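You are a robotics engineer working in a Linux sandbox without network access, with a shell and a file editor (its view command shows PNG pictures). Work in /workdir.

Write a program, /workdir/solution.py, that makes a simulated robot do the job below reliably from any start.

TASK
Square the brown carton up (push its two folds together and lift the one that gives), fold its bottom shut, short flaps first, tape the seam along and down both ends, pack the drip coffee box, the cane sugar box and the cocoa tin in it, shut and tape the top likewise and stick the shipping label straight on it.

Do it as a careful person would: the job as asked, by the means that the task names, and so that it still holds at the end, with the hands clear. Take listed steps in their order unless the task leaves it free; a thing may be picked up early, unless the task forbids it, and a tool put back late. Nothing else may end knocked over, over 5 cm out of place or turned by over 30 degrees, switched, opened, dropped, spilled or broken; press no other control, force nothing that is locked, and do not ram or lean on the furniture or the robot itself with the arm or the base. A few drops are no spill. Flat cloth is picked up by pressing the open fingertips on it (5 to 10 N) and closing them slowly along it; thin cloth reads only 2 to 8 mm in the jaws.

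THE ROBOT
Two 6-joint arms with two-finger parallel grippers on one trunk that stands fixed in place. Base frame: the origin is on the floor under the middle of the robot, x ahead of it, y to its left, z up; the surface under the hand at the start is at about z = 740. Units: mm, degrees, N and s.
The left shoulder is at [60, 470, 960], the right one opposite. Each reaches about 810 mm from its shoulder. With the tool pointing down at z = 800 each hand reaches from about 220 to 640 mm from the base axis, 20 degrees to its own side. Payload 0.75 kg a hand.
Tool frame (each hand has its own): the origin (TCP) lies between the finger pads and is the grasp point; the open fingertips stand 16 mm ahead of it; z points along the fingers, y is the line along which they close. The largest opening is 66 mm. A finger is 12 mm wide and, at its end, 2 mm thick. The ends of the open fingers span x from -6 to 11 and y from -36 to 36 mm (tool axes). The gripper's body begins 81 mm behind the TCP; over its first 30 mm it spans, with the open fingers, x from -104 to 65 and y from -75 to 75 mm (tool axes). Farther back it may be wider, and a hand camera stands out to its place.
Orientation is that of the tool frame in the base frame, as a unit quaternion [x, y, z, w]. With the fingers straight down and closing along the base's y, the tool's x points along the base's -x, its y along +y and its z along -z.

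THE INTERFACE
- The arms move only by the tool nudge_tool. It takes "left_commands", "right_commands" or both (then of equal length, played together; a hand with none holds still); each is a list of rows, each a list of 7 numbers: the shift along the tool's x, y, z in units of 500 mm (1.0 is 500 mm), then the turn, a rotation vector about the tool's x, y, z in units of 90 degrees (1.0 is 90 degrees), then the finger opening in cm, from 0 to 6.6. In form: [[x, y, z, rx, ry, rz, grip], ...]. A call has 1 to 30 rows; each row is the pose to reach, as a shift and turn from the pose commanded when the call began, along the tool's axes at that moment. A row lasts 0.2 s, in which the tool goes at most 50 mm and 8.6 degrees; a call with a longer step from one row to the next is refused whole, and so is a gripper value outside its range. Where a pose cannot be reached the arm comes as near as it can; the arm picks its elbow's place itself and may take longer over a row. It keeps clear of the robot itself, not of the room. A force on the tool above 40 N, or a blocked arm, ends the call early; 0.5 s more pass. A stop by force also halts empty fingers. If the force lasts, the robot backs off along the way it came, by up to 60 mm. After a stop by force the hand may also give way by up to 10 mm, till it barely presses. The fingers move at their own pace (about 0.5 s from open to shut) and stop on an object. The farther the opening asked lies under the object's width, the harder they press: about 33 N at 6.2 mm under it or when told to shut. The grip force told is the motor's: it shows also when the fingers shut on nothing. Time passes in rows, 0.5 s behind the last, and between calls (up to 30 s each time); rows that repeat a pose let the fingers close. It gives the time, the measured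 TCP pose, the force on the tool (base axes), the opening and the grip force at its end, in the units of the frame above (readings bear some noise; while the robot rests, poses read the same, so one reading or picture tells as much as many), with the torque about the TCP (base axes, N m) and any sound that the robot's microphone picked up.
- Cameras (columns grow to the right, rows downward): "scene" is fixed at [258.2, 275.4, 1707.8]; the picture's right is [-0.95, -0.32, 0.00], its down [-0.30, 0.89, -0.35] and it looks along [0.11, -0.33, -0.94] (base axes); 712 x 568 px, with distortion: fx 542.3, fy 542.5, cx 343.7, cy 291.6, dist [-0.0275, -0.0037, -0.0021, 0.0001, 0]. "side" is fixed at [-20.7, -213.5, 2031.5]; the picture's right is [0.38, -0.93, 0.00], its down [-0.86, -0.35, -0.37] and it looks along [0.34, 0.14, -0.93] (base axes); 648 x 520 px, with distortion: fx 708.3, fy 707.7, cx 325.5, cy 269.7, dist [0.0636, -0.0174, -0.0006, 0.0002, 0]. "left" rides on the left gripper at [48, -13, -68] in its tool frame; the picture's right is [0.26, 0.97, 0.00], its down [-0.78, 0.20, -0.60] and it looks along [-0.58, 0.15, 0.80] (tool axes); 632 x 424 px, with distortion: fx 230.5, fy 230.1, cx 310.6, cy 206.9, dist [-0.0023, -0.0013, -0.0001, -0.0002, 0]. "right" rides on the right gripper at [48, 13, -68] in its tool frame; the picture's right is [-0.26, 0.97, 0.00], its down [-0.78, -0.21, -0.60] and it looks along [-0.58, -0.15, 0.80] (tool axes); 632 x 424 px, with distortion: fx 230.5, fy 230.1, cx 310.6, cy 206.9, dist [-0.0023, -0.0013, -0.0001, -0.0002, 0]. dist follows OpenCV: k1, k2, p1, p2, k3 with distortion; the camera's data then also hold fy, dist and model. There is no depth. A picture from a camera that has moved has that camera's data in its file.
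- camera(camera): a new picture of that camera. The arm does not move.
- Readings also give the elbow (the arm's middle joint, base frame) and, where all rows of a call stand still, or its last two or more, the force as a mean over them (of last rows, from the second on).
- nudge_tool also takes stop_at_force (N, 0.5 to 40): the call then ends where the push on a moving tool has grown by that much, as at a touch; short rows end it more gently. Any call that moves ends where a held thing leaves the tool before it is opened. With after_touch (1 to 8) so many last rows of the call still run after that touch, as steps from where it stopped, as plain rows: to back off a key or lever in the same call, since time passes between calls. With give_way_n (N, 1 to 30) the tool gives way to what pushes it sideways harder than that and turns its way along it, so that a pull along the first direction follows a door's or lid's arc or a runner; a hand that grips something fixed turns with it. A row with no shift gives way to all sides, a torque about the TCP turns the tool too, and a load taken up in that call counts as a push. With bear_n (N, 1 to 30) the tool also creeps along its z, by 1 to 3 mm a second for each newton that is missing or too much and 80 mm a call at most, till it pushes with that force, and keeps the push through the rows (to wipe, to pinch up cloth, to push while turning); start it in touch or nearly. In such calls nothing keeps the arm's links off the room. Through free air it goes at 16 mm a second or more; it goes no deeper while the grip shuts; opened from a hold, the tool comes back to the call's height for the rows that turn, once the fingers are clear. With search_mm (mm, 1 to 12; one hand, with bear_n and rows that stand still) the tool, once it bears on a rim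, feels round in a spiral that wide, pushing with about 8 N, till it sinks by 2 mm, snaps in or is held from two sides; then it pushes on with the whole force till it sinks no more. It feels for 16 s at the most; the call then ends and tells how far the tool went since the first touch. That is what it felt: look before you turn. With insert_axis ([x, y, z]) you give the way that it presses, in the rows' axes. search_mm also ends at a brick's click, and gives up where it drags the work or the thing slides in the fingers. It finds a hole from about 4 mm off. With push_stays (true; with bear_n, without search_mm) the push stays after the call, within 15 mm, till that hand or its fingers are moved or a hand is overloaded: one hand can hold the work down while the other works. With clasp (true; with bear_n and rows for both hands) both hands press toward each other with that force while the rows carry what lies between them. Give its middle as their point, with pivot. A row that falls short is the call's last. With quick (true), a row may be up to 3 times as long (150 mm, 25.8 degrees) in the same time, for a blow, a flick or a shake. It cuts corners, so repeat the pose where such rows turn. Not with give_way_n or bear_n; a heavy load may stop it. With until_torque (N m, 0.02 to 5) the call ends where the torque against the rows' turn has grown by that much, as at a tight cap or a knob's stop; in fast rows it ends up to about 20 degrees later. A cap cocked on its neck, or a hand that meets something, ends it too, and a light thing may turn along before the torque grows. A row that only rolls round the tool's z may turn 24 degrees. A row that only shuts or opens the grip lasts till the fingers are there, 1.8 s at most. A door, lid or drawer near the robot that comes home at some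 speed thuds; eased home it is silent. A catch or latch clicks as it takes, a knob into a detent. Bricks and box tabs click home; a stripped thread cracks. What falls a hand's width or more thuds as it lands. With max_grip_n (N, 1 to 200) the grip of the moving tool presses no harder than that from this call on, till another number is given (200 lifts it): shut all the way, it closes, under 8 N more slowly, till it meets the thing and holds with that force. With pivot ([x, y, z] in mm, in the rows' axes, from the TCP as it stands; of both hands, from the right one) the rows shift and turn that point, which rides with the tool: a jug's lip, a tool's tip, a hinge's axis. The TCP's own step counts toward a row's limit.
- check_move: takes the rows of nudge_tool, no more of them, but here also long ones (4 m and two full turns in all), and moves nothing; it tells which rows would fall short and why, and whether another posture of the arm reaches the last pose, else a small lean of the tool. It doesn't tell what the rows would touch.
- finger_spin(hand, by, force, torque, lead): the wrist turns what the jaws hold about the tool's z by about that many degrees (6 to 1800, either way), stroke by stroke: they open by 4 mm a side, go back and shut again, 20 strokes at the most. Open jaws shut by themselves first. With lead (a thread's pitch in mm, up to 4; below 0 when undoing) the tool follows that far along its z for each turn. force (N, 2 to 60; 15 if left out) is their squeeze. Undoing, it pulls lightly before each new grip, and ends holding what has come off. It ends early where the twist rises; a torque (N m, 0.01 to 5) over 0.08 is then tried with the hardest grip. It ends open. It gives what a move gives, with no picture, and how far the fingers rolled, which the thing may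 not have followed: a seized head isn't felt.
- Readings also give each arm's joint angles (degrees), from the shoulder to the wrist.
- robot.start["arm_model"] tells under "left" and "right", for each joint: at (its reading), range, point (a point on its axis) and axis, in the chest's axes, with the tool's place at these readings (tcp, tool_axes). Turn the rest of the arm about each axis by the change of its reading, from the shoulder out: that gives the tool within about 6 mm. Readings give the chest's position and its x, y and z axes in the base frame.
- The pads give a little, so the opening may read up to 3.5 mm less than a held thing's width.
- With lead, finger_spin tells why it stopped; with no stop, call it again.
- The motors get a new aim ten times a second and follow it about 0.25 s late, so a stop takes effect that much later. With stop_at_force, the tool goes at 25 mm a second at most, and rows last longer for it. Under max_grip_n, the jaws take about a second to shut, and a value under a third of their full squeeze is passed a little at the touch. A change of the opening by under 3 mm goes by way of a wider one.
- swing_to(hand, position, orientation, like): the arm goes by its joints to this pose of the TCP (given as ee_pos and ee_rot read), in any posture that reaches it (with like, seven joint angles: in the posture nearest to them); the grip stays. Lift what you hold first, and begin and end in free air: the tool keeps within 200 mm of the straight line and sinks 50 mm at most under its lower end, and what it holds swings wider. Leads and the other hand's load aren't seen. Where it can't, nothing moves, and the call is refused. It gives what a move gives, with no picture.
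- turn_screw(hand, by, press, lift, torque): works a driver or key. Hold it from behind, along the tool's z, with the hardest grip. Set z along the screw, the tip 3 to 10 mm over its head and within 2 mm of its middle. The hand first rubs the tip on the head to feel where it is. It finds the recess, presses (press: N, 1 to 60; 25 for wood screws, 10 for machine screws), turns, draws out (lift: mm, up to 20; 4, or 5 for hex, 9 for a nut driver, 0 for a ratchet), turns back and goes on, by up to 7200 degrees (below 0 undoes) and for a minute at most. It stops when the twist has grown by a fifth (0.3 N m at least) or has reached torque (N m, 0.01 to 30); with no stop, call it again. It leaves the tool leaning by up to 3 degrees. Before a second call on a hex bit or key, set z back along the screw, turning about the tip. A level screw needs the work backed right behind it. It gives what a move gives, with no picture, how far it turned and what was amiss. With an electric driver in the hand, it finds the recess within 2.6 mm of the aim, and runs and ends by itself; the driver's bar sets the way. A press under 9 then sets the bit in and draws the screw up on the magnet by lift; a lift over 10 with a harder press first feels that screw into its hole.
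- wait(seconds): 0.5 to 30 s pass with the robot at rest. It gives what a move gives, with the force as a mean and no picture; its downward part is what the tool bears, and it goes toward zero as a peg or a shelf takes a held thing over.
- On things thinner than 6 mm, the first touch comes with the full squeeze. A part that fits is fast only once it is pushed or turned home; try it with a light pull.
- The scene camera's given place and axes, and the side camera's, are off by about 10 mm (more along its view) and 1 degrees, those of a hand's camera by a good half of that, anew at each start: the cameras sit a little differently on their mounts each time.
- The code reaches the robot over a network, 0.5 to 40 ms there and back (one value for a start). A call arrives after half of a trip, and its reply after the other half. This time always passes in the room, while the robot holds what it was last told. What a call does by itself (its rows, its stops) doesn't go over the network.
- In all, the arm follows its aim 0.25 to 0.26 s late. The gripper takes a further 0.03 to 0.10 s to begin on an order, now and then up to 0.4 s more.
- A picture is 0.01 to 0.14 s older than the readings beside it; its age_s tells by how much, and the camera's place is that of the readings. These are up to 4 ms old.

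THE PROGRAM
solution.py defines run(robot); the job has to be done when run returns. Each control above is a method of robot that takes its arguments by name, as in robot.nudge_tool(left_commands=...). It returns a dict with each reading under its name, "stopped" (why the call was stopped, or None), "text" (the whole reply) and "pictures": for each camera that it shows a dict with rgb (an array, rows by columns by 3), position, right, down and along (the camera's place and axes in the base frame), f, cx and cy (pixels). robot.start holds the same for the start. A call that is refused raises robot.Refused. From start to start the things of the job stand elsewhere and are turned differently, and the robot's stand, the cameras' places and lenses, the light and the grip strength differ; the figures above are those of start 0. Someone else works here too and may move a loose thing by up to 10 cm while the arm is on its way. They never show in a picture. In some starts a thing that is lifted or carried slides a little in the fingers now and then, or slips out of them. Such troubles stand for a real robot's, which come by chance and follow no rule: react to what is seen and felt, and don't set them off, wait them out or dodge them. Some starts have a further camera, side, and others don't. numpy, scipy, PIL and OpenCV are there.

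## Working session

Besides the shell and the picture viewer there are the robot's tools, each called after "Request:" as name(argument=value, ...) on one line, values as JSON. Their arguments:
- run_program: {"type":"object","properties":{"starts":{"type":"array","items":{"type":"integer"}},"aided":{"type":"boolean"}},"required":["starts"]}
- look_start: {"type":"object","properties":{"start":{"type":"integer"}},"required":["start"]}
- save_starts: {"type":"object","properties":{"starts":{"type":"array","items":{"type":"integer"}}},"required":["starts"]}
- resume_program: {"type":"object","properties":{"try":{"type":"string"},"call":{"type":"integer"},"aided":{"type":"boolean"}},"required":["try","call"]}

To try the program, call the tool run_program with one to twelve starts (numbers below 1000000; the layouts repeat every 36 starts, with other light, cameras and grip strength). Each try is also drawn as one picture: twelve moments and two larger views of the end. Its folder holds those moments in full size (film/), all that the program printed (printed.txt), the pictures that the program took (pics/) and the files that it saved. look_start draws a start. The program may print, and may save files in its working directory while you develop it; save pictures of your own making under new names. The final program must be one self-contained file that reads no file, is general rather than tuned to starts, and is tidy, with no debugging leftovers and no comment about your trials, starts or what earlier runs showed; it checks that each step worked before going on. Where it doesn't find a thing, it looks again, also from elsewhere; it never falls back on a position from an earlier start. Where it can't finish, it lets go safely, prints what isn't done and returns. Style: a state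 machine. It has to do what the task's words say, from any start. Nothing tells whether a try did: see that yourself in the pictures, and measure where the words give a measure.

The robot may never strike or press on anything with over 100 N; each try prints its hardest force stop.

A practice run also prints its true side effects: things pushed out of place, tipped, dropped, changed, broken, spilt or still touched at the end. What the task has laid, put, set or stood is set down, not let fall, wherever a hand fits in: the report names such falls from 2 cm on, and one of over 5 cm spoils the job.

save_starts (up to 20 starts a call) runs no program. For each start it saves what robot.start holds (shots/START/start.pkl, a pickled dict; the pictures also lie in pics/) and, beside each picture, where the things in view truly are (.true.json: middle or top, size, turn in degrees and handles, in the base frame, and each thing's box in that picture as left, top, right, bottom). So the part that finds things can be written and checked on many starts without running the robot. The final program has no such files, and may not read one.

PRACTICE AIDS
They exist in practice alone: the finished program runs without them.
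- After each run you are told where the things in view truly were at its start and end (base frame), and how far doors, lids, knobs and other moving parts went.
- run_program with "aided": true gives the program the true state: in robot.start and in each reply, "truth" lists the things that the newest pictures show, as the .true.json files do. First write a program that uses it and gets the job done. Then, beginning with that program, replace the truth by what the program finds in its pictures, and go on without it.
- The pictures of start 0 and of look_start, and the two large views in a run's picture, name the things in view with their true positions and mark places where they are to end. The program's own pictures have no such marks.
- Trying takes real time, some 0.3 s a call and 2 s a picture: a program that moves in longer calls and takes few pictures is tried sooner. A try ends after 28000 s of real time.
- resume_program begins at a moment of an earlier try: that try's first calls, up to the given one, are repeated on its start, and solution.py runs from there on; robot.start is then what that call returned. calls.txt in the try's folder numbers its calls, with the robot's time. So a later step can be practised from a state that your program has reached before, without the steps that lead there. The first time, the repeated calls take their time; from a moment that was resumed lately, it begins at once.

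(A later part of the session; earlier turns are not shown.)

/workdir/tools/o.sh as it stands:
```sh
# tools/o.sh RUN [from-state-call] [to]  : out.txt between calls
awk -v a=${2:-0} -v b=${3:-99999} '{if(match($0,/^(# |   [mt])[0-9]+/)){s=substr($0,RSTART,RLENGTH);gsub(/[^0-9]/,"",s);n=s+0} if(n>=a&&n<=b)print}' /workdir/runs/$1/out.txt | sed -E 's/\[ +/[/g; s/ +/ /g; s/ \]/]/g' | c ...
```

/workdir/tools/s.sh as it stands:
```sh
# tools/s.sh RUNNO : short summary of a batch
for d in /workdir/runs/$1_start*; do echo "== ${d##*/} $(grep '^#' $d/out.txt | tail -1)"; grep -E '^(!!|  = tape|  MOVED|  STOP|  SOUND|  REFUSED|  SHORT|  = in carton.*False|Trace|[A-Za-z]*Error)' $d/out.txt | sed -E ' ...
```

Request:
run_program(starts=[248,250,220,222,226,232,240,241,243,244,245,249], aided=true)

```text
start 248: the program ran to its end; ended at 1145 s after 787 calls; force stops 0; side effects: none; picture: runs/078_start248/film.png
truly, at the start (base frame, mm): brown carton middle [472.0, -138.0, 742.0], turned -87.0 degrees; drip coffee box middle [345.0, 38.0, 761.0], turned 99.0 degrees; brown carton inside top [427.0, -140.0, 818.0], turned -87.0 degrees; cane sugar box middle [342.0, 154.0, 755.0], turned -18.0 degrees; cocoa tin middle [511.0, 39.0, 760.0], turned -71.0 degrees; shipping label middle [562.0, 153.0, 815.0], turned -80.0 degrees; brown carton left bottom flap middle [385.0, -112.0, 748.0], turned to 0.0 degrees (shut 90.0, open 0.0); label feeder middle [594.0, 158.0, 777.0], turned -80.0 degrees; brown carton front bottom flap middle [383.0, -142.0, 742.0], turned to 0.0 degrees (shut 90.0, open 0.0); brown carton left wall middle [470.0, -108.0, 748.0], turned to 2.0 degrees (shut 90.0, open 0.0); brown carton back bottom flap middle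 [390.0, -292.0, 751.0], turned to 0.0 degrees (shut 90.0, open 0.0); brown carton right bottom flap middle [395.0, -322.0, 744.0], turned to -0.0 degrees (shut 90.0, open 0.0); brown carton back wall middle [479.0, -288.0, 751.0], turned to 178.0 degrees (shut 90.0, open 0.0); brown carton left top flap middle [555.0, -104.0, 748.0], turned to 0.0 degrees (shut 90.0, open 0.0); brown carton front top flap middle [560.0, -134.0, 742.0], turned to 0.0 degrees (shut 90.0, open 0.0); brown carton right wall middle [480.0, -318.0, 744.0], turned to 2.0 degrees (shut 90.0, open 0.0)
truly, at the end (base frame, mm): brown carton middle [432.0, 25.0, 792.0], turned -51.0 degrees; drip coffee box middle [344.0, 12.0, 768.0], turned 129.0 degrees; brown carton inside top [372.0, -22.0, 748.0], turned -51.0 degrees; cane sugar box middle [344.0, 12.0, 804.0], turned -50.0 degrees; cocoa tin middle [403.0, -64.0, 767.0], turned -132.0 degrees; shipping label middle [403.0, 5.0, 845.0], turned -139.0 degrees
truly, parts that move: brown carton left bottom flap turns from 90 (shut) to 0 (open) degrees: 0 at the start, 0 to 122.3 on the way, 89.7 at the end; brown carton front bottom flap turns from 90 (shut) to 0 (open) degrees: 0 at the start, 0 to 90.3 on the way, 90 at the end; brown carton left wall turns from 90 (shut) to 0 (open) degrees: 2 at the start, 2 to 135 on the way, 89.8 at the end; brown carton back bottom flap turns from 90 (shut) to 0 (open) degrees: 0 at the start, -1.4 to 90.3 on the way, 90 at the end; brown carton right bottom flap turns from 90 (shut) to 0 (open) degrees: -0 at the start, -0 to 124.8 on the way, 89.7 at the end; brown carton back wall turns from 90 (shut) to 0 (open) degrees: 178 at the start, 45 to 178 on the way, 90.2 at the end; brown carton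 left top flap turns from 90 (shut) to 0 (open) degrees: 0 at the start, -51.7 to 104.3 on the way, 89.9 at the end; brown carton front top flap turns from 90 (shut) to 0 (open) degrees: 0 at the start, -51.3 to 90.3 on the way, 90.3 at the end
square: the carton has been moved

start 250: the program ran to its end; ended at 929 s after 631 calls; force stops 0; side effects: none; picture: runs/078_start250/film.png
truly, at the start (base frame, mm): brown carton middle [450.0, -182.0, 742.0], turned -81.0 degrees; drip coffee box middle [331.0, 40.0, 761.0], turned 148.0 degrees; brown carton inside top [406.0, -189.0, 818.0], turned -81.0 degrees; cane sugar box middle [355.0, 294.0, 755.0], turned -35.0 degrees; cocoa tin middle [340.0, 163.0, 760.0], turned -36.0 degrees; shipping label middle [557.0, 110.0, 815.0], turned -117.0 degrees; brown carton left bottom flap middle [362.0, -166.0, 748.0], turned to 0.0 degrees (shut 90.0, open 0.0); brown carton front bottom flap middle [363.0, -196.0, 742.0], turned to 0.0 degrees (shut 90.0, open 0.0); brown carton left wall middle [445.0, -152.0, 748.0], turned to 2.0 degrees (shut 90.0, open 0.0); brown carton back bottom flap middle [387.0, -344.0, 751.0], turned to 0.0 degrees (shut 90.0, open 0.0); brown carton back wall middle [475.0, -330.0, 751.0], turned to 178.0 degrees (shut 90.0, open 0.0); brown carton right bottom flap middle [396.0, -373.0, 744.0], turned to -0.0 degrees (shut 90.0, open 0.0); brown carton left top flap middle [529.0, -138.0, 748.0], turned to 0.0 degrees (shut 90.0, open 0.0); brown carton front top flap middle [538.0, -167.0, 742.0], turned to 0.0 degrees (shut 90.0, open 0.0); brown carton right wall middle [480.0, -360.0, 744.0], turned to 2.0 degrees (shut 90.0, open 0.0); brown carton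 back top flap middle [562.0, -315.0, 751.0], turned to 0.0 degrees (shut 90.0, open 0.0)
truly, at the end (base frame, mm): brown carton middle [439.0, 29.0, 793.0], turned -50.0 degrees; drip coffee box middle [350.0, 12.0, 768.0], turned 131.0 degrees; brown carton inside top [381.0, -21.0, 748.0], turned -50.0 degrees; cane sugar box middle [350.0, 13.0, 804.0], turned -49.0 degrees; cocoa tin middle [414.0, -59.0, 767.0], turned -24.0 degrees; shipping label middle [407.0, 11.0, 845.0], turned -140.0 degrees
truly, parts that move: brown carton left bottom flap turns from 90 (shut) to 0 (open) degrees: 0 at the start, 0 to 123.6 on the way, 89.7 at the end; brown carton front bottom flap turns from 90 (shut) to 0 (open) degrees: 0 at the start, 0 to 90.3 on the way, 90 at the end; brown carton left wall turns from 90 (shut) to 0 (open) degrees: 2 at the start, 2 to 135 on the way, 89.9 at the end; brown carton back bottom flap turns from 90 (shut) to 0 (open) degrees: 0 at the start, 0 to 90.3 on the way, 89.9 at the end; brown carton back wall turns from 90 (shut) to 0 (open) degrees: 178 at the start, 45 to 178 on the way, 90.1 at the end; brown carton right bottom flap turns from 90 (shut) to 0 (open) degrees: -0 at the start, -0 to 109.2 on the way, 89.7 at the end; brown carton left top flap turns from 90 (shut) to 0 (open) degrees: 0 at the start, -52.6 to 104.3 on the way, 90 at the end; brown carton front top flap turns from 90 (shut) to 0 (open) degrees: 0 at the start, -53.4 to 90.3 on the way, 90.3 at the end

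start 220: the program ran to its end; ended at 1032 s after 691 calls; force stops 0; side effects: none; picture: runs/078_start220/film.png
truly, at the start (base frame, mm): brown carton middle [516.0, -213.0, 742.0], turned -93.0 degrees; drip coffee box middle [334.0, 14.0, 761.0], turned -90.0 degrees; brown carton inside top [471.0, -211.0, 818.0], turned -93.0 degrees; cane sugar box middle [325.0, 164.0, 755.0], turned -2.0 degrees; cocoa tin middle [437.0, -28.0, 760.0], turned 2.0 degrees; shipping label middle [471.0, 161.0, 815.0], turned -116.0 degrees; brown carton back bottom flap middle [421.0, -359.0, 751.0], turned to 0.0 degrees (shut 90.0, open 0.0); brown carton front bottom flap middle [427.0, -209.0, 742.0], turned to 0.0 degrees (shut 90.0, open 0.0); brown carton left bottom flap middle [433.0, -179.0, 748.0], turned to 0.0 degrees (shut 90.0, open 0.0); brown carton right bottom flap middle [423.0, -389.0, 744.0], turned to -0.0 degrees (shut 90.0, open 0.0); brown carton back wall middle [509.0, -363.0, 751.0], turned to 178.0 degrees (shut 90.0, open 0.0); brown carton left wall middle [517.0, -183.0, 748.0], turned to 2.0 degrees (shut 90.0, open 0.0); brown carton right wall middle [508.0, -393.0, 744.0], turned to 2.0 degrees (shut 90.0, open 0.0); label feeder middle [501.0, 146.0, 777.0], turned -116.0 degrees; brown carton back top flap middle [598.0, -367.0, 751.0], turned to 0.0 degrees (shut 90.0, open 0.0); brown carton front top flap middle [605.0, -217.0, 742.0], turned to 0.0 degrees (shut 90.0, open 0.0)
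truly, at the end (base frame, mm): brown carton middle [438.0, 21.0, 792.0], turned -55.0 degrees; drip coffee box middle [348.0, 10.0, 768.0], turned -54.0 degrees; brown carton inside top [375.0, -23.0, 748.0], turned -55.0 degrees; cane sugar box middle [345.0, 12.0, 804.0], turned -54.0 degrees; cocoa tin middle [401.0, -67.0, 767.0], turned -61.0 degrees; shipping label middle [404.0, -2.0, 845.0], turned -145.0 degrees
truly, parts that move: brown carton back bottom flap turns from 90 (shut) to 0 (open) degrees: 0 at the start, -1.4 to 90.3 on the way, 90 at the end; brown carton front bottom flap turns from 90 (shut) to 0 (open) degrees: 0 at the start, 0 to 90.3 on the way, 90 at the end; brown carton left bottom flap turns from 90 (shut) to 0 (open) degrees: 0 at the start, 0 to 124.3 on the way, 89.7 at the end; brown carton right bottom flap turns from 90 (shut) to 0 (open) degrees: -0 at the start, -0 to 104 on the way, 89.7 at the end; brown carton back wall turns from 90 (shut) to 0 (open) degrees: 178 at the start, 45 to 178 on the way, 90.1 at the end; brown carton left wall turns from 90 (shut) to 0 (open) degrees: 2 at the start, 2 to 135 on the way, 89.9 at the end; brown carton right wall turns from 90 (shut) to 0 (open) degrees: 2 at the start, 2 to 135 on the way, 89.9 at the end; brown carton back top flap turns from 90 (shut) to 0 (open) degrees: 0 at the start, -46.4 to 90.3 on the way, 89.7 at the end
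clear_table: stopped in row 8 (left hand): the held thing left the tool; the commanded pose is now the measured one

start 222: the program ran to its end; ended at 955 s after 633 calls; force stops 0; side effects: none; picture: runs/078_start222/film.png
truly, at the start (base frame, mm): brown carton middle [363.0, -234.0, 742.0], turned -104.0 degrees; drip coffee box middle [334.0, 21.0, 761.0], turned 70.0 degrees; brown carton inside top [320.0, -223.0, 818.0], turned -104.0 degrees; cane sugar box middle [476.0, -62.0, 755.0], turned 169.0 degrees; cocoa tin middle [331.0, 163.0, 760.0], turned 91.0 degrees; shipping label middle [459.0, 145.0, 815.0], turned -87.0 degrees; brown carton back top flap middle [413.0, -401.0, 751.0], turned to 0.0 degrees (shut 90.0, open 0.0); brown carton front top flap middle [450.0, -255.0, 742.0], turned to 0.0 degrees (shut 90.0, open 0.0); brown carton left top flap middle [453.0, -225.0, 748.0], turned to 0.0 degrees (shut 90.0, open 0.0); label feeder middle [492.0, 147.0, 777.0], turned -87.0 degrees; brown carton back wall middle [327.0, -379.0, 751.0], turned to 178.0 degrees (shut 90.0, open 0.0); brown carton left wall middle [371.0, -205.0, 748.0], turned to 2.0 degrees (shut 90.0, open 0.0); leaflet middle [708.0, -223.0, 873.0], turned -91.0 degrees; brown carton back bottom flap middle [241.0, -358.0, 751.0], turned to 0.0 degrees (shut 90.0, open 0.0); brown carton left bottom flap middle [288.0, -184.0, 748.0], turned to 0.0 degrees (shut 90.0, open 0.0); brown carton front bottom flap middle [277.0, -213.0, 742.0], turned to 0.0 degrees (shut 90.0, open 0.0)
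truly, at the end (base frame, mm): brown carton middle [432.0, 7.0, 792.0], turned -54.0 degrees; drip coffee box middle [343.0, -4.0, 768.0], turned 127.0 degrees; brown carton inside top [369.0, -38.0, 748.0], turned -54.0 degrees; cane sugar box middle [340.0, -6.0, 804.0], turned 125.0 degrees; cocoa tin middle [396.0, -84.0, 767.0], turned 42.0 degrees; shipping label middle [397.0, -14.0, 845.0], turned -143.0 degrees
truly, parts that move: brown carton back top flap turns from 90 (shut) to 0 (open) degrees: 0 at the start, -44.4 to 90.3 on the way, 89.6 at the end; brown carton front top flap turns from 90 (shut) to 0 (open) degrees: 0 at the start, -46.3 to 90.3 on the way, 90.3 at the end; brown carton left top flap turns from 90 (shut) to 0 (open) degrees: 0 at the start, -52.8 to 104.3 on the way, 90 at the end; brown carton back wall turns from 90 (shut) to 0 (open) degrees: 178 at the start, 45 to 178 on the way, 90.4 at the end; brown carton left wall turns from 90 (shut) to 0 (open) degrees: 2 at the start, 2 to 135 on the way, 89.6 at the end; brown carton back bottom flap turns from 90 (shut) to 0 (open) degrees: 0 at the start, -1.4 to 90.3 on the way, 90 at the end; brown carton left bottom flap turns from 90 (shut) to 0 (open) degrees: 0 at the start, 0 to 123.9 on the way, 89.7 at the end; brown carton front bottom flap turns from 90 (shut) to 0 (open) degrees: 0 at the start, 0 to 90.3 on the way, 90 at the end

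start 226: the program ran to its end; ended at 955 s after 626 calls; force stops 0; side effects: none; picture: runs/078_start226/film.png
truly, at the start (base frame, mm): brown carton middle [462.0, -138.0, 742.0], turned -100.0 degrees; drip coffee box middle [361.0, 79.0, 761.0], turned -128.0 degrees; brown carton inside top [419.0, -131.0, 818.0], turned -100.0 degrees; cane sugar box middle [393.0, 242.0, 755.0], turned -6.0 degrees; cocoa tin middle [495.0, 87.0, 760.0], turned -26.0 degrees; shipping label middle [531.0, 208.0, 815.0], turned -90.0 degrees; brown carton left bottom flap middle [384.0, -94.0, 748.0], turned to 0.0 degrees (shut 90.0, open 0.0); brown carton front bottom flap middle [375.0, -123.0, 742.0], turned to 0.0 degrees (shut 90.0, open 0.0); brown carton left wall middle [468.0, -108.0, 748.0], turned to 2.0 degrees (shut 90.0, open 0.0); brown carton back bottom flap middle [349.0, -271.0, 751.0], turned to 0.0 degrees (shut 90.0, open 0.0); brown carton back wall middle [437.0, -286.0, 751.0], turned to 178.0 degrees (shut 90.0, open 0.0); label feeder middle [564.0, 208.0, 777.0], turned -90.0 degrees; brown carton left top flap middle [551.0, -123.0, 748.0], turned to 0.0 degrees (shut 90.0, open 0.0); brown carton front top flap middle [550.0, -153.0, 742.0], turned to 0.0 degrees (shut 90.0, open 0.0); brown carton back top flap middle [524.0, -301.0, 751.0], turned to 0.0 degrees (shut 90.0, open 0.0); red tape gun middle [457.0, -508.0, 769.0], turned 10.0 degrees
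truly, at the end (base frame, mm): brown carton middle [439.0, 23.0, 792.0], turned -52.0 degrees; drip coffee box middle [351.0, 9.0, 768.0], turned -51.0 degrees; brown carton inside top [378.0, -24.0, 748.0], turned -52.0 degrees; cane sugar box middle [348.0, 15.0, 804.0], turned -51.0 degrees; cocoa tin middle [412.0, -64.0, 767.0], turned -11.0 degrees; shipping label middle [411.0, 5.0, 845.0], turned -141.0 degrees
truly, parts that move: brown carton left bottom flap turns from 90 (shut) to 0 (open) degrees: 0 at the start, 0 to 125.1 on the way, 89.7 at the end; brown carton front bottom flap turns from 90 (shut) to 0 (open) degrees: 0 at the start, 0 to 90.3 on the way, 90 at the end; brown carton left wall turns from 90 (shut) to 0 (open) degrees: 2 at the start, 2 to 135 on the way, 89.9 at the end; brown carton back bottom flap turns from 90 (shut) to 0 (open) degrees: 0 at the start, 0 to 90.3 on the way, 89.9 at the end; brown carton back wall turns from 90 (shut) to 0 (open) degrees: 178 at the start, 45 to 178 on the way, 90.1 at the end; brown carton left top flap turns from 90 (shut) to 0 (open) degrees: 0 at the start, -53.3 to 104.3 on the way, 90 at the end; brown carton front top flap turns from 90 (shut) to 0 (open) degrees: 0 at the start, -50.8 to 90.3 on the way, 90.3 at the end; brown carton back top flap turns from 90 (shut) to 0 (open) degrees: 0 at the start, -49.1 to 90.3 on the way, 89.6 at the end

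start 232: the program ran to its end; ended at 1004 s after 668 calls; force stops 0; side effects: none; picture: runs/078_start232/film.png
truly, at the start (base frame, mm): brown carton middle [413.0, -185.0, 742.0], turned -84.0 degrees; drip coffee box middle [323.0, 15.0, 761.0], turned -70.0 degrees; brown carton inside top [369.0, -190.0, 818.0], turned -84.0 degrees; cane sugar box middle [351.0, 242.0, 755.0], turned -77.0 degrees; cocoa tin middle [464.0, 45.0, 760.0], turned 93.0 degrees; shipping label middle [571.0, 64.0, 815.0], turned -58.0 degrees; brown carton back wall middle [429.0, -334.0, 751.0], turned to 178.0 degrees (shut 90.0, open 0.0); brown carton back bottom flap middle [341.0, -344.0, 751.0], turned to 0.0 degrees (shut 90.0, open 0.0); brown carton right wall middle [432.0, -365.0, 744.0], turned to 2.0 degrees (shut 90.0, open 0.0); brown carton back top flap middle [517.0, -325.0, 751.0], turned to 0.0 degrees (shut 90.0, open 0.0); brown carton left wall middle [410.0, -155.0, 748.0], turned to 2.0 degrees (shut 90.0, open 0.0); brown carton right bottom flap middle [348.0, -373.0, 744.0], turned to -0.0 degrees (shut 90.0, open 0.0); brown carton right top flap middle [517.0, -355.0, 744.0], turned to -0.0 degrees (shut 90.0, open 0.0); brown carton front bottom flap middle [325.0, -195.0, 742.0], turned to 0.0 degrees (shut 90.0, open 0.0); brown carton front top flap middle [502.0, -176.0, 742.0], turned to 0.0 degrees (shut 90.0, open 0.0); brown carton left bottom flap middle [326.0, -164.0, 748.0], turned to 0.0 degrees (shut 90.0, open 0.0)
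truly, at the end (base frame, mm): brown carton middle [441.0, -59.0, 793.0], turned -63.0 degrees; drip coffee box middle [352.0, -57.0, 768.0], turned -62.0 degrees; brown carton inside top [373.0, -94.0, 748.0], turned -63.0 degrees; cane sugar box middle [351.0, -55.0, 804.0], turned -63.0 degrees; shipping label middle [414.0, -80.0, 845.0], turned -151.0 degrees
truly, parts that move: brown carton back wall turns from 90 (shut) to 0 (open) degrees: 178 at the start, 45 to 178 on the way, 90.1 at the end; brown carton back bottom flap turns from 90 (shut) to 0 (open) degrees: 0 at the start, -1.5 to 90.3 on the way, 89.9 at the end; brown carton right wall turns from 90 (shut) to 0 (open) degrees: 2 at the start, 2 to 135 on the way, 89.9 at the end; brown carton back top flap turns from 90 (shut) to 0 (open) degrees: 0 at the start, -46.5 to 90.3 on the way, 89.6 at the end; brown carton left wall turns from 90 (shut) to 0 (open) degrees: 2 at the start, 2 to 135 on the way, 89.9 at the end; brown carton right bottom flap turns from 90 (shut) to 0 (open) degrees: -0 at the start, -0 to 103.8 on the way, 89.7 at the end; brown carton right top flap turns from 90 (shut) to 0 (open) degrees: -0 at the start, -56.3 to 113 on the way, 89.9 at the end; brown carton front bottom flap turns from 90 (shut) to 0 (open) degrees: 0 at the start, 0 to 90.3 on the way, 89.9 at the end

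start 240: the program ran to its end; ended at 1129 s after 763 calls; force stops 0; side effects: none; picture: runs/078_start240/film.png
truly, at the start (base frame, mm): brown carton middle [435.0, -163.0, 742.0], turned -97.0 degrees; drip coffee box middle [256.0, 26.0, 761.0], turned -162.0 degrees; brown carton inside top [391.0, -157.0, 818.0], turned -97.0 degrees; cane sugar box middle [390.0, 54.0, 755.0], turned -16.0 degrees; cocoa tin middle [311.0, 159.0, 760.0], turned 67.0 degrees; shipping label middle [436.0, 169.0, 815.0], turned -84.0 degrees; label feeder middle [469.0, 172.0, 777.0], turned -84.0 degrees; brown carton left bottom flap middle [355.0, -122.0, 748.0], turned to 0.0 degrees (shut 90.0, open 0.0); brown carton front bottom flap middle [347.0, -151.0, 742.0], turned to 0.0 degrees (shut 90.0, open 0.0); brown carton left wall middle [439.0, -133.0, 748.0], turned to 2.0 degrees (shut 90.0, open 0.0); brown carton back bottom flap middle [328.0, -300.0, 751.0], turned to 0.0 degrees (shut 90.0, open 0.0); brown carton back wall middle [416.0, -311.0, 751.0], turned to 178.0 degrees (shut 90.0, open 0.0); brown carton left top flap middle [523.0, -143.0, 748.0], turned to 0.0 degrees (shut 90.0, open 0.0); brown carton front top flap middle [523.0, -174.0, 742.0], turned to 0.0 degrees (shut 90.0, open 0.0); brown carton back top flap middle [504.0, -323.0, 751.0], turned to 0.0 degrees (shut 90.0, open 0.0); scrap tray middle [373.0, 505.0, 754.0], turned -90.0 degrees
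truly, at the end (base frame, mm): brown carton middle [423.0, -2.0, 792.0], turned -56.0 degrees; drip coffee box middle [338.0, -13.0, 768.0], turned -55.0 degrees; brown carton inside top [360.0, -45.0, 748.0], turned -56.0 degrees; cane sugar box middle [333.0, -8.0, 804.0], turned -56.0 degrees; cocoa tin middle [388.0, -90.0, 767.0], turned 46.0 degrees; shipping label middle [395.0, -23.0, 845.0], turned -145.0 degrees
truly, parts that move: brown carton left bottom flap turns from 90 (shut) to 0 (open) degrees: 0 at the start, 0 to 123.8 on the way, 89.7 at the end; brown carton front bottom flap turns from 90 (shut) to 0 (open) degrees: 0 at the start, 0 to 90.3 on the way, 90 at the end; brown carton left wall turns from 90 (shut) to 0 (open) degrees: 2 at the start, 2 to 135 on the way, 90 at the end; brown carton back bottom flap turns from 90 (shut) to 0 (open) degrees: 0 at the start, -1.4 to 90.3 on the way, 90 at the end; brown carton back wall turns from 90 (shut) to 0 (open) degrees: 178 at the start, 45 to 178 on the way, 90 at the end; brown carton left top flap turns from 90 (shut) to 0 (open) degrees: 0 at the start, -52.8 to 104.3 on the way, 89.9 at the end; brown carton front top flap turns from 90 (shut) to 0 (open) degrees: 0 at the start, -48.2 to 90.3 on the way, 90.3 at the end; brown carton back top flap turns from 90 (shut) to 0 (open) degrees: 0 at the start, -47.7 to 90.3 on the way, 89.6 at the end

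start 241: the program ran to its end; ended at 1210 s after 826 calls; force stops 0; side effects: none; picture: runs/078_start241/film.png
truly, at the start (base frame, mm): brown carton middle [483.0, -97.0, 742.0], turned -90.0 degrees; drip coffee box middle [352.0, 211.0, 761.0], turned 163.0 degrees; brown carton inside top [438.0, -97.0, 818.0], turned -90.0 degrees; cane sugar box middle [469.0, 259.0, 755.0], turned 62.0 degrees; cocoa tin middle [591.0, 87.0, 760.0], turned -147.0 degrees; shipping label middle [581.0, 208.0, 815.0], turned -90.0 degrees; label feeder middle [614.0, 208.0, 777.0], turned -90.0 degrees; brown carton back bottom flap middle [394.0, -247.0, 751.0], turned to 0.0 degrees (shut 90.0, open 0.0); brown carton front bottom flap middle [394.0, -97.0, 742.0], turned to 0.0 degrees (shut 90.0, open 0.0); brown carton left bottom flap middle [398.0, -67.0, 748.0], turned to 0.0 degrees (shut 90.0, open 0.0); brown carton right bottom flap middle [398.0, -277.0, 744.0], turned to -0.0 degrees (shut 90.0, open 0.0); brown carton back wall middle [483.0, -247.0, 751.0], turned to 178.0 degrees (shut 90.0, open 0.0); brown carton left wall middle [483.0, -67.0, 748.0], turned to 2.0 degrees (shut 90.0, open 0.0); brown carton left top flap middle [568.0, -67.0, 748.0], turned to 0.0 degrees (shut 90.0, open 0.0); brown carton back top flap middle [572.0, -247.0, 751.0], turned to 0.0 degrees (shut 90.0, open 0.0); brown carton front top flap middle [572.0, -97.0, 742.0], turned to 0.0 degrees (shut 90.0, open 0.0)
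truly, at the end (base frame, mm): brown carton middle [439.0, 25.0, 792.0], turned -50.0 degrees; shipping label middle [408.0, 3.0, 845.0], turned -140.0 degrees
truly, parts that move: brown carton back bottom flap turns from 90 (shut) to 0 (open) degrees: 0 at the start, -1.4 to 90.3 on the way, 90 at the end; brown carton front bottom flap turns from 90 (shut) to 0 (open) degrees: 0 at the start, 0 to 90.3 on the way, 90 at the end; brown carton left bottom flap turns from 90 (shut) to 0 (open) degrees: 0 at the start, 0 to 121.6 on the way, 89.7 at the end; brown carton right bottom flap turns from 90 (shut) to 0 (open) degrees: -0 at the start, -0 to 126.3 on the way, 89.7 at the end; brown carton back wall turns from 90 (shut) to 0 (open) degrees: 178 at the start, 45 to 178 on the way, 90.2 at the end; brown carton left wall turns from 90 (shut) to 0 (open) degrees: 2 at the start, 2 to 135 on the way, 89.8 at the end; brown carton left top flap turns from 90 (shut) to 0 (open) degrees: 0 at the start, -52.4 to 104.3 on the way, 89.9 at the end; brown carton back top flap turns from 90 (shut) to 0 (open) degrees: 0 at the start, -46.9 to 90.3 on the way, 89.5 at the end
stick_label: the carton has been moved
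check_label: the label on the carton was not found

start 243: the program ran to its end; ended at 1018 s after 704 calls; force stops 0; side effects: none; picture: runs/078_start243/film.png
truly, at the start (base frame, mm): brown carton middle [394.0, -151.0, 742.0], turned -73.0 degrees; drip coffee box middle [479.0, 223.0, 761.0], turned -63.0 degrees; brown carton inside top [351.0, -164.0, 818.0], turned -73.0 degrees; cane sugar box middle [335.0, 78.0, 755.0], turned -113.0 degrees; cocoa tin middle [438.0, 91.0, 760.0], turned 79.0 degrees; shipping label middle [551.0, 65.0, 815.0], turned -91.0 degrees; brown carton back wall middle [438.0, -295.0, 751.0], turned to 178.0 degrees (shut 90.0, open 0.0); brown carton back top flap middle [523.0, -269.0, 751.0], turned to 0.0 degrees (shut 90.0, open 0.0); brown carton right wall middle [446.0, -324.0, 744.0], turned to 2.0 degrees (shut 90.0, open 0.0); brown carton right top flap middle [528.0, -299.0, 744.0], turned to -0.0 degrees (shut 90.0, open 0.0); brown carton back bottom flap middle [353.0, -320.0, 751.0], turned to 0.0 degrees (shut 90.0, open 0.0); brown carton right bottom flap middle [365.0, -348.0, 744.0], turned to -0.0 degrees (shut 90.0, open 0.0); brown carton front top flap middle [479.0, -125.0, 742.0], turned to 0.0 degrees (shut 90.0, open 0.0); brown carton left wall middle [385.0, -122.0, 748.0], turned to 2.0 degrees (shut 90.0, open 0.0); brown carton left top flap middle [467.0, -98.0, 748.0], turned to 0.0 degrees (shut 90.0, open 0.0); brown carton front bottom flap middle [309.0, -177.0, 742.0], turned to 0.0 degrees (shut 90.0, open 0.0)
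truly, at the end (base frame, mm): brown carton middle [440.0, 35.0, 792.0], turned -49.0 degrees; drip coffee box middle [352.0, 19.0, 768.0], turned -49.0 degrees; brown carton inside top [382.0, -15.0, 748.0], turned -49.0 degrees; cane sugar box middle [351.0, 21.0, 804.0], turned 132.0 degrees; cocoa tin middle [416.0, -52.0, 767.0], turned 57.0 degrees; shipping label middle [411.0, 15.0, 845.0], turned -136.0 degrees
truly, parts that move: brown carton back wall turns from 90 (shut) to 0 (open) degrees: 178 at the start, 45 to 178 on the way, 90.2 at the end; brown carton back top flap turns from 90 (shut) to 0 (open) degrees: 0 at the start, -50.2 to 90.3 on the way, 89.7 at the end; brown carton right wall turns from 90 (shut) to 0 (open) degrees: 2 at the start, 2 to 135 on the way, 89.8 at the end; brown carton right top flap turns from 90 (shut) to 0 (open) degrees: -0 at the start, -57.4 to 113.2 on the way, 89.9 at the end; brown carton back bottom flap turns from 90 (shut) to 0 (open) degrees: 0 at the start, -0.8 to 90.3 on the way, 90 at the end; brown carton right bottom flap turns from 90 (shut) to 0 (open) degrees: -0 at the start, -0 to 109.1 on the way, 89.7 at the end; brown carton front top flap turns from 90 (shut) to 0 (open) degrees: 0 at the start, -51.4 to 90.3 on the way, 90.2 at the end; brown carton left wall turns from 90 (shut) to 0 (open) degrees: 2 at the start, 2 to 135 on the way, 89.8 at the end
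clear_table: stopped in row 8 (left hand): the held thing left the tool; the commanded pose is now the measured one
pack: the cane sugar box is not in the fingers
pack: stopped in row 8 (left hand): the held thing left the tool; the commanded pose is now the measured one

start 244: the program ran to its end; ended at 1017 s after 686 calls; force stops 0; side effects: none; picture: runs/078_start244/film.png
truly, at the start (base frame, mm): brown carton middle [378.0, -256.0, 742.0], turned -16.0 degrees; drip coffee box middle [403.0, 221.0, 761.0], turned -173.0 degrees; brown carton inside top [366.0, -299.0, 818.0], turned -16.0 degrees; cane sugar box middle [573.0, 12.0, 755.0], turned -164.0 degrees; cocoa tin middle [415.0, -46.0, 760.0], turned 32.0 degrees; shipping label middle [552.0, 148.0, 815.0], turned -86.0 degrees; brown carton left wall middle [349.0, -248.0, 748.0], turned to 2.0 degrees (shut 90.0, open 0.0); brown carton left top flap middle [372.0, -166.0, 748.0], turned to 0.0 degrees (shut 90.0, open 0.0); brown carton front top flap middle [402.0, -170.0, 742.0], turned to 0.0 degrees (shut 90.0, open 0.0); brown carton left bottom flap middle [326.0, -329.0, 748.0], turned to 0.0 degrees (shut 90.0, open 0.0); brown carton front bottom flap middle [354.0, -341.0, 742.0], turned to 0.0 degrees (shut 90.0, open 0.0); brown carton back wall middle [522.0, -297.0, 751.0], turned to 178.0 degrees (shut 90.0, open 0.0); brown carton back top flap middle [546.0, -211.0, 751.0], turned to 0.0 degrees (shut 90.0, open 0.0); brown carton back bottom flap middle [498.0, -382.0, 751.0], turned to 0.0 degrees (shut 90.0, open 0.0); brown carton right bottom flap middle [528.0, -387.0, 744.0], turned to -0.0 degrees (shut 90.0, open 0.0); label feeder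 middle [584.0, 151.0, 777.0], turned -86.0 degrees
truly, at the end (base frame, mm): brown carton middle [440.0, 38.0, 792.0], turned -51.0 degrees; drip coffee box middle [352.0, 23.0, 768.0], turned 130.0 degrees; brown carton inside top [381.0, -10.0, 748.0], turned -51.0 degrees; cane sugar box middle [351.0, 24.0, 804.0], turned 130.0 degrees; cocoa tin middle [413.0, -54.0, 767.0], turned 68.0 degrees; shipping label middle [407.0, 18.0, 845.0], turned -140.0 degrees; filter bell middle [433.0, 670.0, 822.0], turned -90.0 degrees
truly, parts that move: brown carton left wall turns from 90 (shut) to 0 (open) degrees: 2 at the start, 2 to 135 on the way, 90 at the end; brown carton left top flap turns from 90 (shut) to 0 (open) degrees: 0 at the start, -54 to 104.3 on the way, 90 at the end; brown carton front top flap turns from 90 (shut) to 0 (open) degrees: 0 at the start, -51.8 to 90.3 on the way, 90.3 at the end; brown carton left bottom flap turns from 90 (shut) to 0 (open) degrees: 0 at the start, 0 to 125.2 on the way, 89.7 at the end; brown carton front bottom flap turns from 90 (shut) to 0 (open) degrees: 0 at the start, 0 to 90.3 on the way, 90 at the end; brown carton back wall turns from 90 (shut) to 0 (open) degrees: 178 at the start, 45 to 178 on the way, 90 at the end; brown carton back top flap turns from 90 (shut) to 0 (open) degrees: 0 at the start, -48.8 to 90.3 on the way, 89.7 at the end; brown carton back bottom flap turns from 90 (shut) to 0 (open) degrees: 0 at the start, -1.5 to 90.3 on the way, 89.9 at the end
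pack: the cocoa tin is not in the fingers

start 245: the program ran to its end; ended at 1329 s after 927 calls; force stops 0; side effects: none; picture: runs/078_start245/film.png
truly, at the start (base frame, mm): brown carton middle [465.0, -263.0, 742.0], turned -62.0 degrees; drip coffee box middle [471.0, 125.0, 761.0], turned 168.0 degrees; brown carton inside top [426.0, -284.0, 818.0], turned -62.0 degrees; cane sugar box middle [492.0, -19.0, 755.0], turned -98.0 degrees; cocoa tin middle [330.0, 12.0, 760.0], turned -91.0 degrees; shipping label middle [609.0, 52.0, 815.0], turned -113.0 degrees; brown carton back bottom flap middle [458.0, -437.0, 751.0], turned to 0.0 degrees (shut 90.0, open 0.0); brown carton front bottom flap middle [387.0, -305.0, 742.0], turned to 0.0 degrees (shut 90.0, open 0.0); brown carton left bottom flap middle [376.0, -277.0, 748.0], turned to 0.0 degrees (shut 90.0, open 0.0); brown carton back wall middle [536.0, -395.0, 751.0], turned to 178.0 degrees (shut 90.0, open 0.0); brown carton left wall middle [451.0, -237.0, 748.0], turned to 2.0 degrees (shut 90.0, open 0.0); brown carton right bottom flap middle [476.0, -462.0, 744.0], turned to -0.0 degrees (shut 90.0, open 0.0); brown carton back top flap middle [614.0, -353.0, 751.0], turned to 0.0 degrees (shut 90.0, open 0.0); brown carton front top flap middle [543.0, -221.0, 742.0], turned to 0.0 degrees (shut 90.0, open 0.0); brown carton left top flap middle [526.0, -196.0, 748.0], turned to 0.0 degrees (shut 90.0, open 0.0); brown carton right top flap middle [625.0, -381.0, 744.0], turned to -0.0 degrees (shut 90.0, open 0.0)
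truly, at the end (base frame, mm): brown carton middle [444.0, 29.0, 792.0], turned -51.0 degrees; drip coffee box middle [358.0, 15.0, 768.0], turned 129.0 degrees; cane sugar box middle [354.0, 16.0, 804.0], turned 130.0 degrees; cocoa tin middle [416.0, -62.0, 767.0], turned -91.0 degrees; shipping label middle [410.0, 7.0, 845.0], turned -141.0 degrees
truly, parts that move: brown carton back bottom flap turns from 90 (shut) to 0 (open) degrees: 0 at the start, -1.5 to 90.3 on the way, 90 at the end; brown carton front bottom flap turns from 90 (shut) to 0 (open) degrees: 0 at the start, 0 to 90.3 on the way, 90 at the end; brown carton left bottom flap turns from 90 (shut) to 0 (open) degrees: 0 at the start, 0 to 123.1 on the way, 89.7 at the end; brown carton back wall turns from 90 (shut) to 0 (open) degrees: 178 at the start, 45 to 178 on the way, 90.2 at the end; brown carton left wall turns from 90 (shut) to 0 (open) degrees: 2 at the start, 2 to 135 on the way, 89.8 at the end; brown carton right bottom flap turns from 90 (shut) to 0 (open) degrees: -0 at the start, -0 to 104.2 on the way, 89.7 at the end; brown carton back top flap turns from 90 (shut) to 0 (open) degrees: 0 at the start, -47 to 90.3 on the way, 89.7 at the end; brown carton front top flap turns from 90 (shut) to 0 (open) degrees: 0 at the start, -44.8 to 90.3 on the way, 90.3 at the end
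square: stopped in row 7 (right hand): the arm was blocked (hand on something outside); the commanded pose is now the measured one
tape: the roller is not where it should be

start 249: the program ran to its end; ended at 1029 s after 684 calls; force stops 0; side effects: none; picture: runs/078_start249/film.png
truly, at the start (base frame, mm): brown carton middle [350.0, -161.0, 742.0], turned -95.0 degrees; drip coffee box middle [315.0, 28.0, 761.0], turned -17.0 degrees; brown carton inside top [306.0, -157.0, 818.0], turned -95.0 degrees; cane sugar box middle [357.0, 259.0, 755.0], turned -45.0 degrees; cocoa tin middle [499.0, 38.0, 760.0], turned 142.0 degrees; shipping label middle [555.0, 177.0, 815.0], turned -63.0 degrees; brown carton left wall middle [353.0, -131.0, 748.0], turned to 2.0 degrees (shut 90.0, open 0.0); brown carton left bottom flap middle [268.0, -124.0, 748.0], turned to 0.0 degrees (shut 90.0, open 0.0); brown carton front bottom flap middle [262.0, -154.0, 742.0], turned to 0.0 degrees (shut 90.0, open 0.0); brown carton left top flap middle [438.0, -138.0, 748.0], turned to 0.0 degrees (shut 90.0, open 0.0); brown carton front top flap middle [439.0, -168.0, 742.0], turned to 0.0 degrees (shut 90.0, open 0.0); brown carton back wall middle [338.0, -310.0, 751.0], turned to 178.0 degrees (shut 90.0, open 0.0); brown carton back bottom flap middle [250.0, -303.0, 751.0], turned to 0.0 degrees (shut 90.0, open 0.0); brown carton back top flap middle [427.0, -318.0, 751.0], turned to 0.0 degrees (shut 90.0, open 0.0); brown carton right wall middle [336.0, -341.0, 744.0], turned to 2.0 degrees (shut 90.0, open 0.0); label feeder middle [584.0, 192.0, 777.0], turned -63.0 degrees
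truly, at the end (base frame, mm): brown carton middle [432.0, 28.0, 792.0], turned -53.0 degrees; drip coffee box middle [343.0, 17.0, 768.0], turned -53.0 degrees; brown carton inside top [371.0, -19.0, 748.0], turned -53.0 degrees; cane sugar box middle [339.0, 20.0, 804.0], turned -53.0 degrees; cocoa tin middle [400.0, -57.0, 767.0], turned -166.0 degrees; shipping label middle [399.0, 9.0, 845.0], turned -141.0 degrees
truly, parts that move: brown carton left wall turns from 90 (shut) to 0 (open) degrees: 2 at the start, 2 to 135 on the way, 89.8 at the end; brown carton left bottom flap turns from 90 (shut) to 0 (open) degrees: 0 at the start, 0 to 122.1 on the way, 89.7 at the end; brown carton front bottom flap turns from 90 (shut) to 0 (open) degrees: 0 at the start, 0 to 90.3 on the way, 90 at the end; brown carton left top flap turns from 90 (shut) to 0 (open) degrees: 0 at the start, -52.6 to 104.3 on the way, 89.9 at the end; brown carton front top flap turns from 90 (shut) to 0 (open) degrees: 0 at the start, -53.9 to 90.3 on the way, 90.3 at the end; brown carton back wall turns from 90 (shut) to 0 (open) degrees: 178 at the start, 45 to 178 on the way, 90.2 at the end; brown carton back bottom flap turns from 90 (shut) to 0 (open) degrees: 0 at the start, -1.4 to 90.3 on the way, 89.9 at the end; brown carton back top flap turns from 90 (shut) to 0 (open) degrees: 0 at the start, -47.4 to 90.3 on the way, 89.6 at the end
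pack: the cocoa tin is not in the fingers
```

```bash
cd /workdir; tools/s.sh 078 | cut -c1-150; grep -n '^# .*\(stick_label\|check_label\)' runs/078_start241/out.txt; n=$(grep -m1 '^# .*stick_label' runs/078_start241/out.txt | cut -d' ' -f2); W=130 tools/o.sh 078_start241 $n | grep -v '^ m' | head -70
```

```text
== 078_start220 # 691 end t=1032 real=1638
 STOP 106 in row 8 (left hand): the held thing left the tool; the commanded pose is now the measured o
!! clear_table: stopped in row 8 (left hand): the held thing left the tool; the commanded pose is now the meas
 = tape 31 33 32 11 53 53 53 52 52 52 51 50 37 37 32
 = tape 23 25 28 58 51 51 52 52 51 50 49 50 31 28 24
== 078_start222 # 633 end t=955 real=1493
 = tape 22 21 25 58 52 52 52 51 51 51 51 50 29 24 25
 = tape 22 25 26 55 50 52 51 51 50 50 49 53 26 24 24
== 078_start226 # 626 end t=955 real=1486
 = tape 24 23 25 10 54 53 54 54 53 52 53 51 41 34 31
 = tape 14 15 18 58 52 52 55 53 53 51 50 52 30 27 25
 MOVED 568 shipping label [532. 208. 820.] -> [501. 208. 854.]
 MOVED 569 shipping label [501. 208. 854.] -> [472. 211. 917.]
 MOVED 574 shipping label [471. 211. 917.] -> [405. 14. 912.]
 MOVED 576 shipping label [405. 13. 912.] -> [408. 8. 863.]
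== 078_start232 # 668 end t=1004 real=1600
 = tape 26 26 26 62 54 54 54 53 52 52 52 50 38 34 30
 REFUSED 323 it found no way there; nothing moved
 = tape 20 22 24 59 53 53 53 54 53 52 50 50 27 26 23
 SHORT 585 left rm can: row 5 (row 5: the arm would meet the robot's body; short by 7.0 mm and 0.0 degrees)
 SHORT 586 left rm can: row 1 (row 1: the arm would meet the robot's body; short by 19.0 mm and 2.0 degrees)
 MOVED 589 drip coffee box [346. 18. 768.] -> [337. -69. 768.]
 MOVED 589 cane sugar box [345. 20. 804.] -> [336. -67. 804.]
 SHORT 591 left rm can: row 2 (row 2: the arm would meet the robot's body; short by 15.0 mm and 0.0 degrees)
== 078_start240 # 763 end t=1129 real=1814
 = tape 28 26 29 10 50 50 50 50 49 50 51 50 34 29 28
 = tape 48 46 50 58 56 56 54 52 51 51 49 54 34 13 4
 = tape 26 30 34 56 50 50 51 49 50 49 49 51 31 29 28
 MOVED 705 shipping label [436. 168. 819.] -> [406. 167. 857.]
 MOVED 706 shipping label [406. 167. 857.] -> [376. 162. 919.]
== 078_start241 # 826 end t=1210 real=1893
 = tape 32 31 32 51 50 51 51 50 50 50 50 48 62 56 54
 SHORT 551 right arm can: row 1 (row 1: the arm can't take that pose from this posture; short by 0.0 mm and 3.
 = tape 44 45 47 59 56 55 54 51 52 51 50 4 53 51 45
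 = tape 16 17 20 59 49 50 51 51 50 49 48 49 53 49 45
!! stick_label: the carton has been moved
!! check_label: the label on the carton was not found
== 078_start243 # 704 end t=1018 real=1570
 STOP 74 in row 8 (left hand): the held thing left the tool; the commanded pose is now the measured o
!! clear_table: stopped in row 8 (left hand): the held thing left the tool; the commanded pose is now the meas
 = tape 26 24 26 8 52 51 53 50 51 51 51 48 40 38 33
 MOVED 397 cane sugar box [347. 356. 755.] -> [324. 282. 755.]
!! pack: the cane sugar box is not in the fingers
 = in carton cane sugar box False [-270. 148. 755.] yaw 53
 STOP 442 in row 8 (left hand): the held thing left the tool; the commanded pose is now the measured o
!! pack: stopped in row 8 (left hand): the held thing left the tool; the commanded pose is now the measured on
 = in carton cocoa tin False [-232. 303. 760.] yaw -39
 = tape 18 18 20 60 51 51 52 51 51 50 49 50 26 26 22
 MOVED 646 shipping label [552. 66. 821.] -> [521. 67. 856.]
 MOVED 647 shipping label [521. 67. 856.] -> [491. 68. 915.]
 MOVED 652 shipping label [490. 68. 915.] -> [403. 24. 914.]
 MOVED 654 shipping label [402. 23. 914.] -> [408. 17. 866.]
== 078_start244 # 686 end t=1017 real=1557
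 = tape 33 36 38 58 51 52 52 50 50 50 51 49 35 31 27
 MOVED 429 cocoa tin [456. 301. 760.] -> [460. 248. 760.]
!! pack: the cocoa tin is not in the fingers
 = in carton cocoa tin False [-142. 219. 760.] yaw -40
 STOP 488 in row 3 (right hand): the held thing left the tool; the commanded pose is now the measured 
 = tape 18 18 21 56 50 52 52 51 52 51 49 53 30 28 26
== 078_start245 # 927 end t=1329 real=2024
 MOVED 111 cane sugar box [369. 19. 755.] -> [418. 48. 755.]
 STOP 143 in row 7 (right hand): the arm was blocked (hand on something outside); the commanded pose i
!! square: stopped in row 7 (right hand): the arm was blocked (hand on something outside); the commanded pose 
!! tape: the roller is not where it should be
 = tape 47 48 48 60 56 54 52 51 51 53 51 52 3 2 4
 = tape 48 48 50 58 56 54 53 52 51 53 52 55 57 48 4
 = tape 31 32 33 8 52 52 52 52 52 51 49 46 54 49 47
 REFUSED 600 it found no way there; nothing moved
 STOP 727 in row 3 (right hand): the held thing left the tool; the commanded pose is now the measured 
 STOP 728 in row 2 (right hand): the held thing left the tool; the commanded pose is now the measured 
 = tape 19 22 24 59 50 52 51 52 50 49 47 51 47 40 34
== 078_start248 # 787 end t=1145 real=1869
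!! square: the carton has been moved
 = tape 35 35 38 9 51 52 50 51 51 50 50 47 42 36 36
 = tape 47 48 49 59 57 56 54 52 54 54 53 55 38 16 3
 = tape 17 19 23 56 50 51 51 51 51 49 49 49 29 26 24
== 078_start249 # 684 end t=1029 real=1658
 = tape 15 16 21 8 52 51 52 52 52 51 52 49 39 36 33
 MOVED 416 cocoa tin [446. 279. 760.] -> [501. 273. 760.]
!! pack: the cocoa tin is not in the fingers
 = in carton cocoa tin False [-153. 284. 760.] yaw 60
 = tape 19 19 21 58 51 51 53 52 51 50 50 50 30 28 27
== 078_start250 # 631 end t=929 real=1464
 = tape 22 22 22 55 51 52 52 51 51 52 51 48 39 35 32
 = tape 13 15 17 59 52 51 52 52 51 50 50 49 28 26 28
727:# 715 stick_label t=1065 real=1709
734:# 725 check_label t=1078 real=1722
754:# 756 stick_label t=1108 real=1758
808:# 812 check_label t=1193 real=1875
# 715 stick_label t=1065 real=1709
 find [718] white q 0.98 [574.3 208.2 -0.4] 0.0s
 find [718] light q 0.00 [571.3 209.4 -0.8] 0.0s
 = label [574.3 208.2] err [-6.7 0.2] -0.4
 enter 720 left room 14 option [1] [48 21 122 66 -49 54]
 find [723] card q 0.62 [333. 76.7 -58.9 -0.1 90. 90. 90. 85.6] 0.2s
!! stick_label: the carton has been moved
# 725 check_label t=1078 real=1722
 find [728, 731] card q 0.97 [375.5 -23.2 -50.4 0.2 90. 90. 90. 85.7] 0.1s
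 = carton [375.5 -23.2 -50.3] flaps [90 90 90 86] err [-2.6 2.2] -0.6 z 792 
 find [734] white q 0.00 [405.4 1.7 -50.3] 0.0s
 find [734] light q 0.00 [405.4 1.7 -50.3] 0.0s
 find [737] white q 0.00 [405.4 1.7 -50.3] 0.0s
 find [737] light q 0.00 [405.4 1.7 -50.3] 0.0s
 find [738] white q 0.00 [405.4 1.7 -50.3] 0.0s
 find [738] light q 0.00 [405.4 1.7 -50.3] 0.0s
 find [739] white q 0.00 [405.4 1.7 -50.3] 0.0s
 find [739] light q 0.00 [405.4 1.7 -50.3] 0.0s
 find [743] white q 0.00 [405.4 1.7 -50.3] 0.0s
 find [743] light q 0.00 [405.4 1.7 -50.3] 0.0s
 find [746] white q 0.00 [405.4 1.7 -50.3] 0.0s
 find [746] light q 0.00 [405.4 1.7 -50.3] 0.0s
 find [749] white q 0.00 [405.4 1.7 -50.3] 0.0s
 find [749] light q 0.00 [405.4 1.7 -50.3] 0.0s
 find [753] white q 0.00 [405.4 1.7 -50.3] 0.0s
 find [753] light q 0.00 [405.4 1.7 -50.3] 0.0s
!! check_label: the label on the carton was not found
# 756 stick_label t=1108 real=1758
 find [759] white q 0.99 [574.6 208.4 -0.4] 0.0s
 find [759] light q 0.00 [574.3 208.2 -0.4] 0.0s
 = label [574.6 208.4] err [-6.4 0.4] -0.4
 enter 759 left room 14 option [1] [48 21 122 66 -49 54]
 find [762] card q 0.61 [332.4 76.4 -58.9 0.2 90. 90. 90. 85.7] 0.2s
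 find [764] white q 0.97 [575.4 210.9 0.1] 0.0s
 find [764] light q 0.91 [575.6 210.9 -0.2] 0.0s
 find [772] card q 0.98 [375.2 -21.2 -50.7 0.4 90. 90. 90. 82.8] 0.0s
 = carton [375.2 -21.2 -50.5] flaps [90 90 90 83] err [-2.9 4.1] -0.9 z 792 
 enter 774 right room 14 option [0] [48 12 100 -6 41 12]
# 812 check_label t=1193 real=1875
 find [817, 821] card q 0.82 [377.5 -23. -50.4 -0.6 90. 90. 83.9 84.4] 0.2s
 = carton [377.5 -23. -50.7] flaps [90 90 84 84] err [-2.6 1.9] -0.9 z 792 
 find [824] white q 1.00 [404.2 6.1 -50.2] 0.0s
 find [824] light q 1.00 [404.2 6.2 -50.2] 0.0s
# 826 end t=1210 real=1893
```

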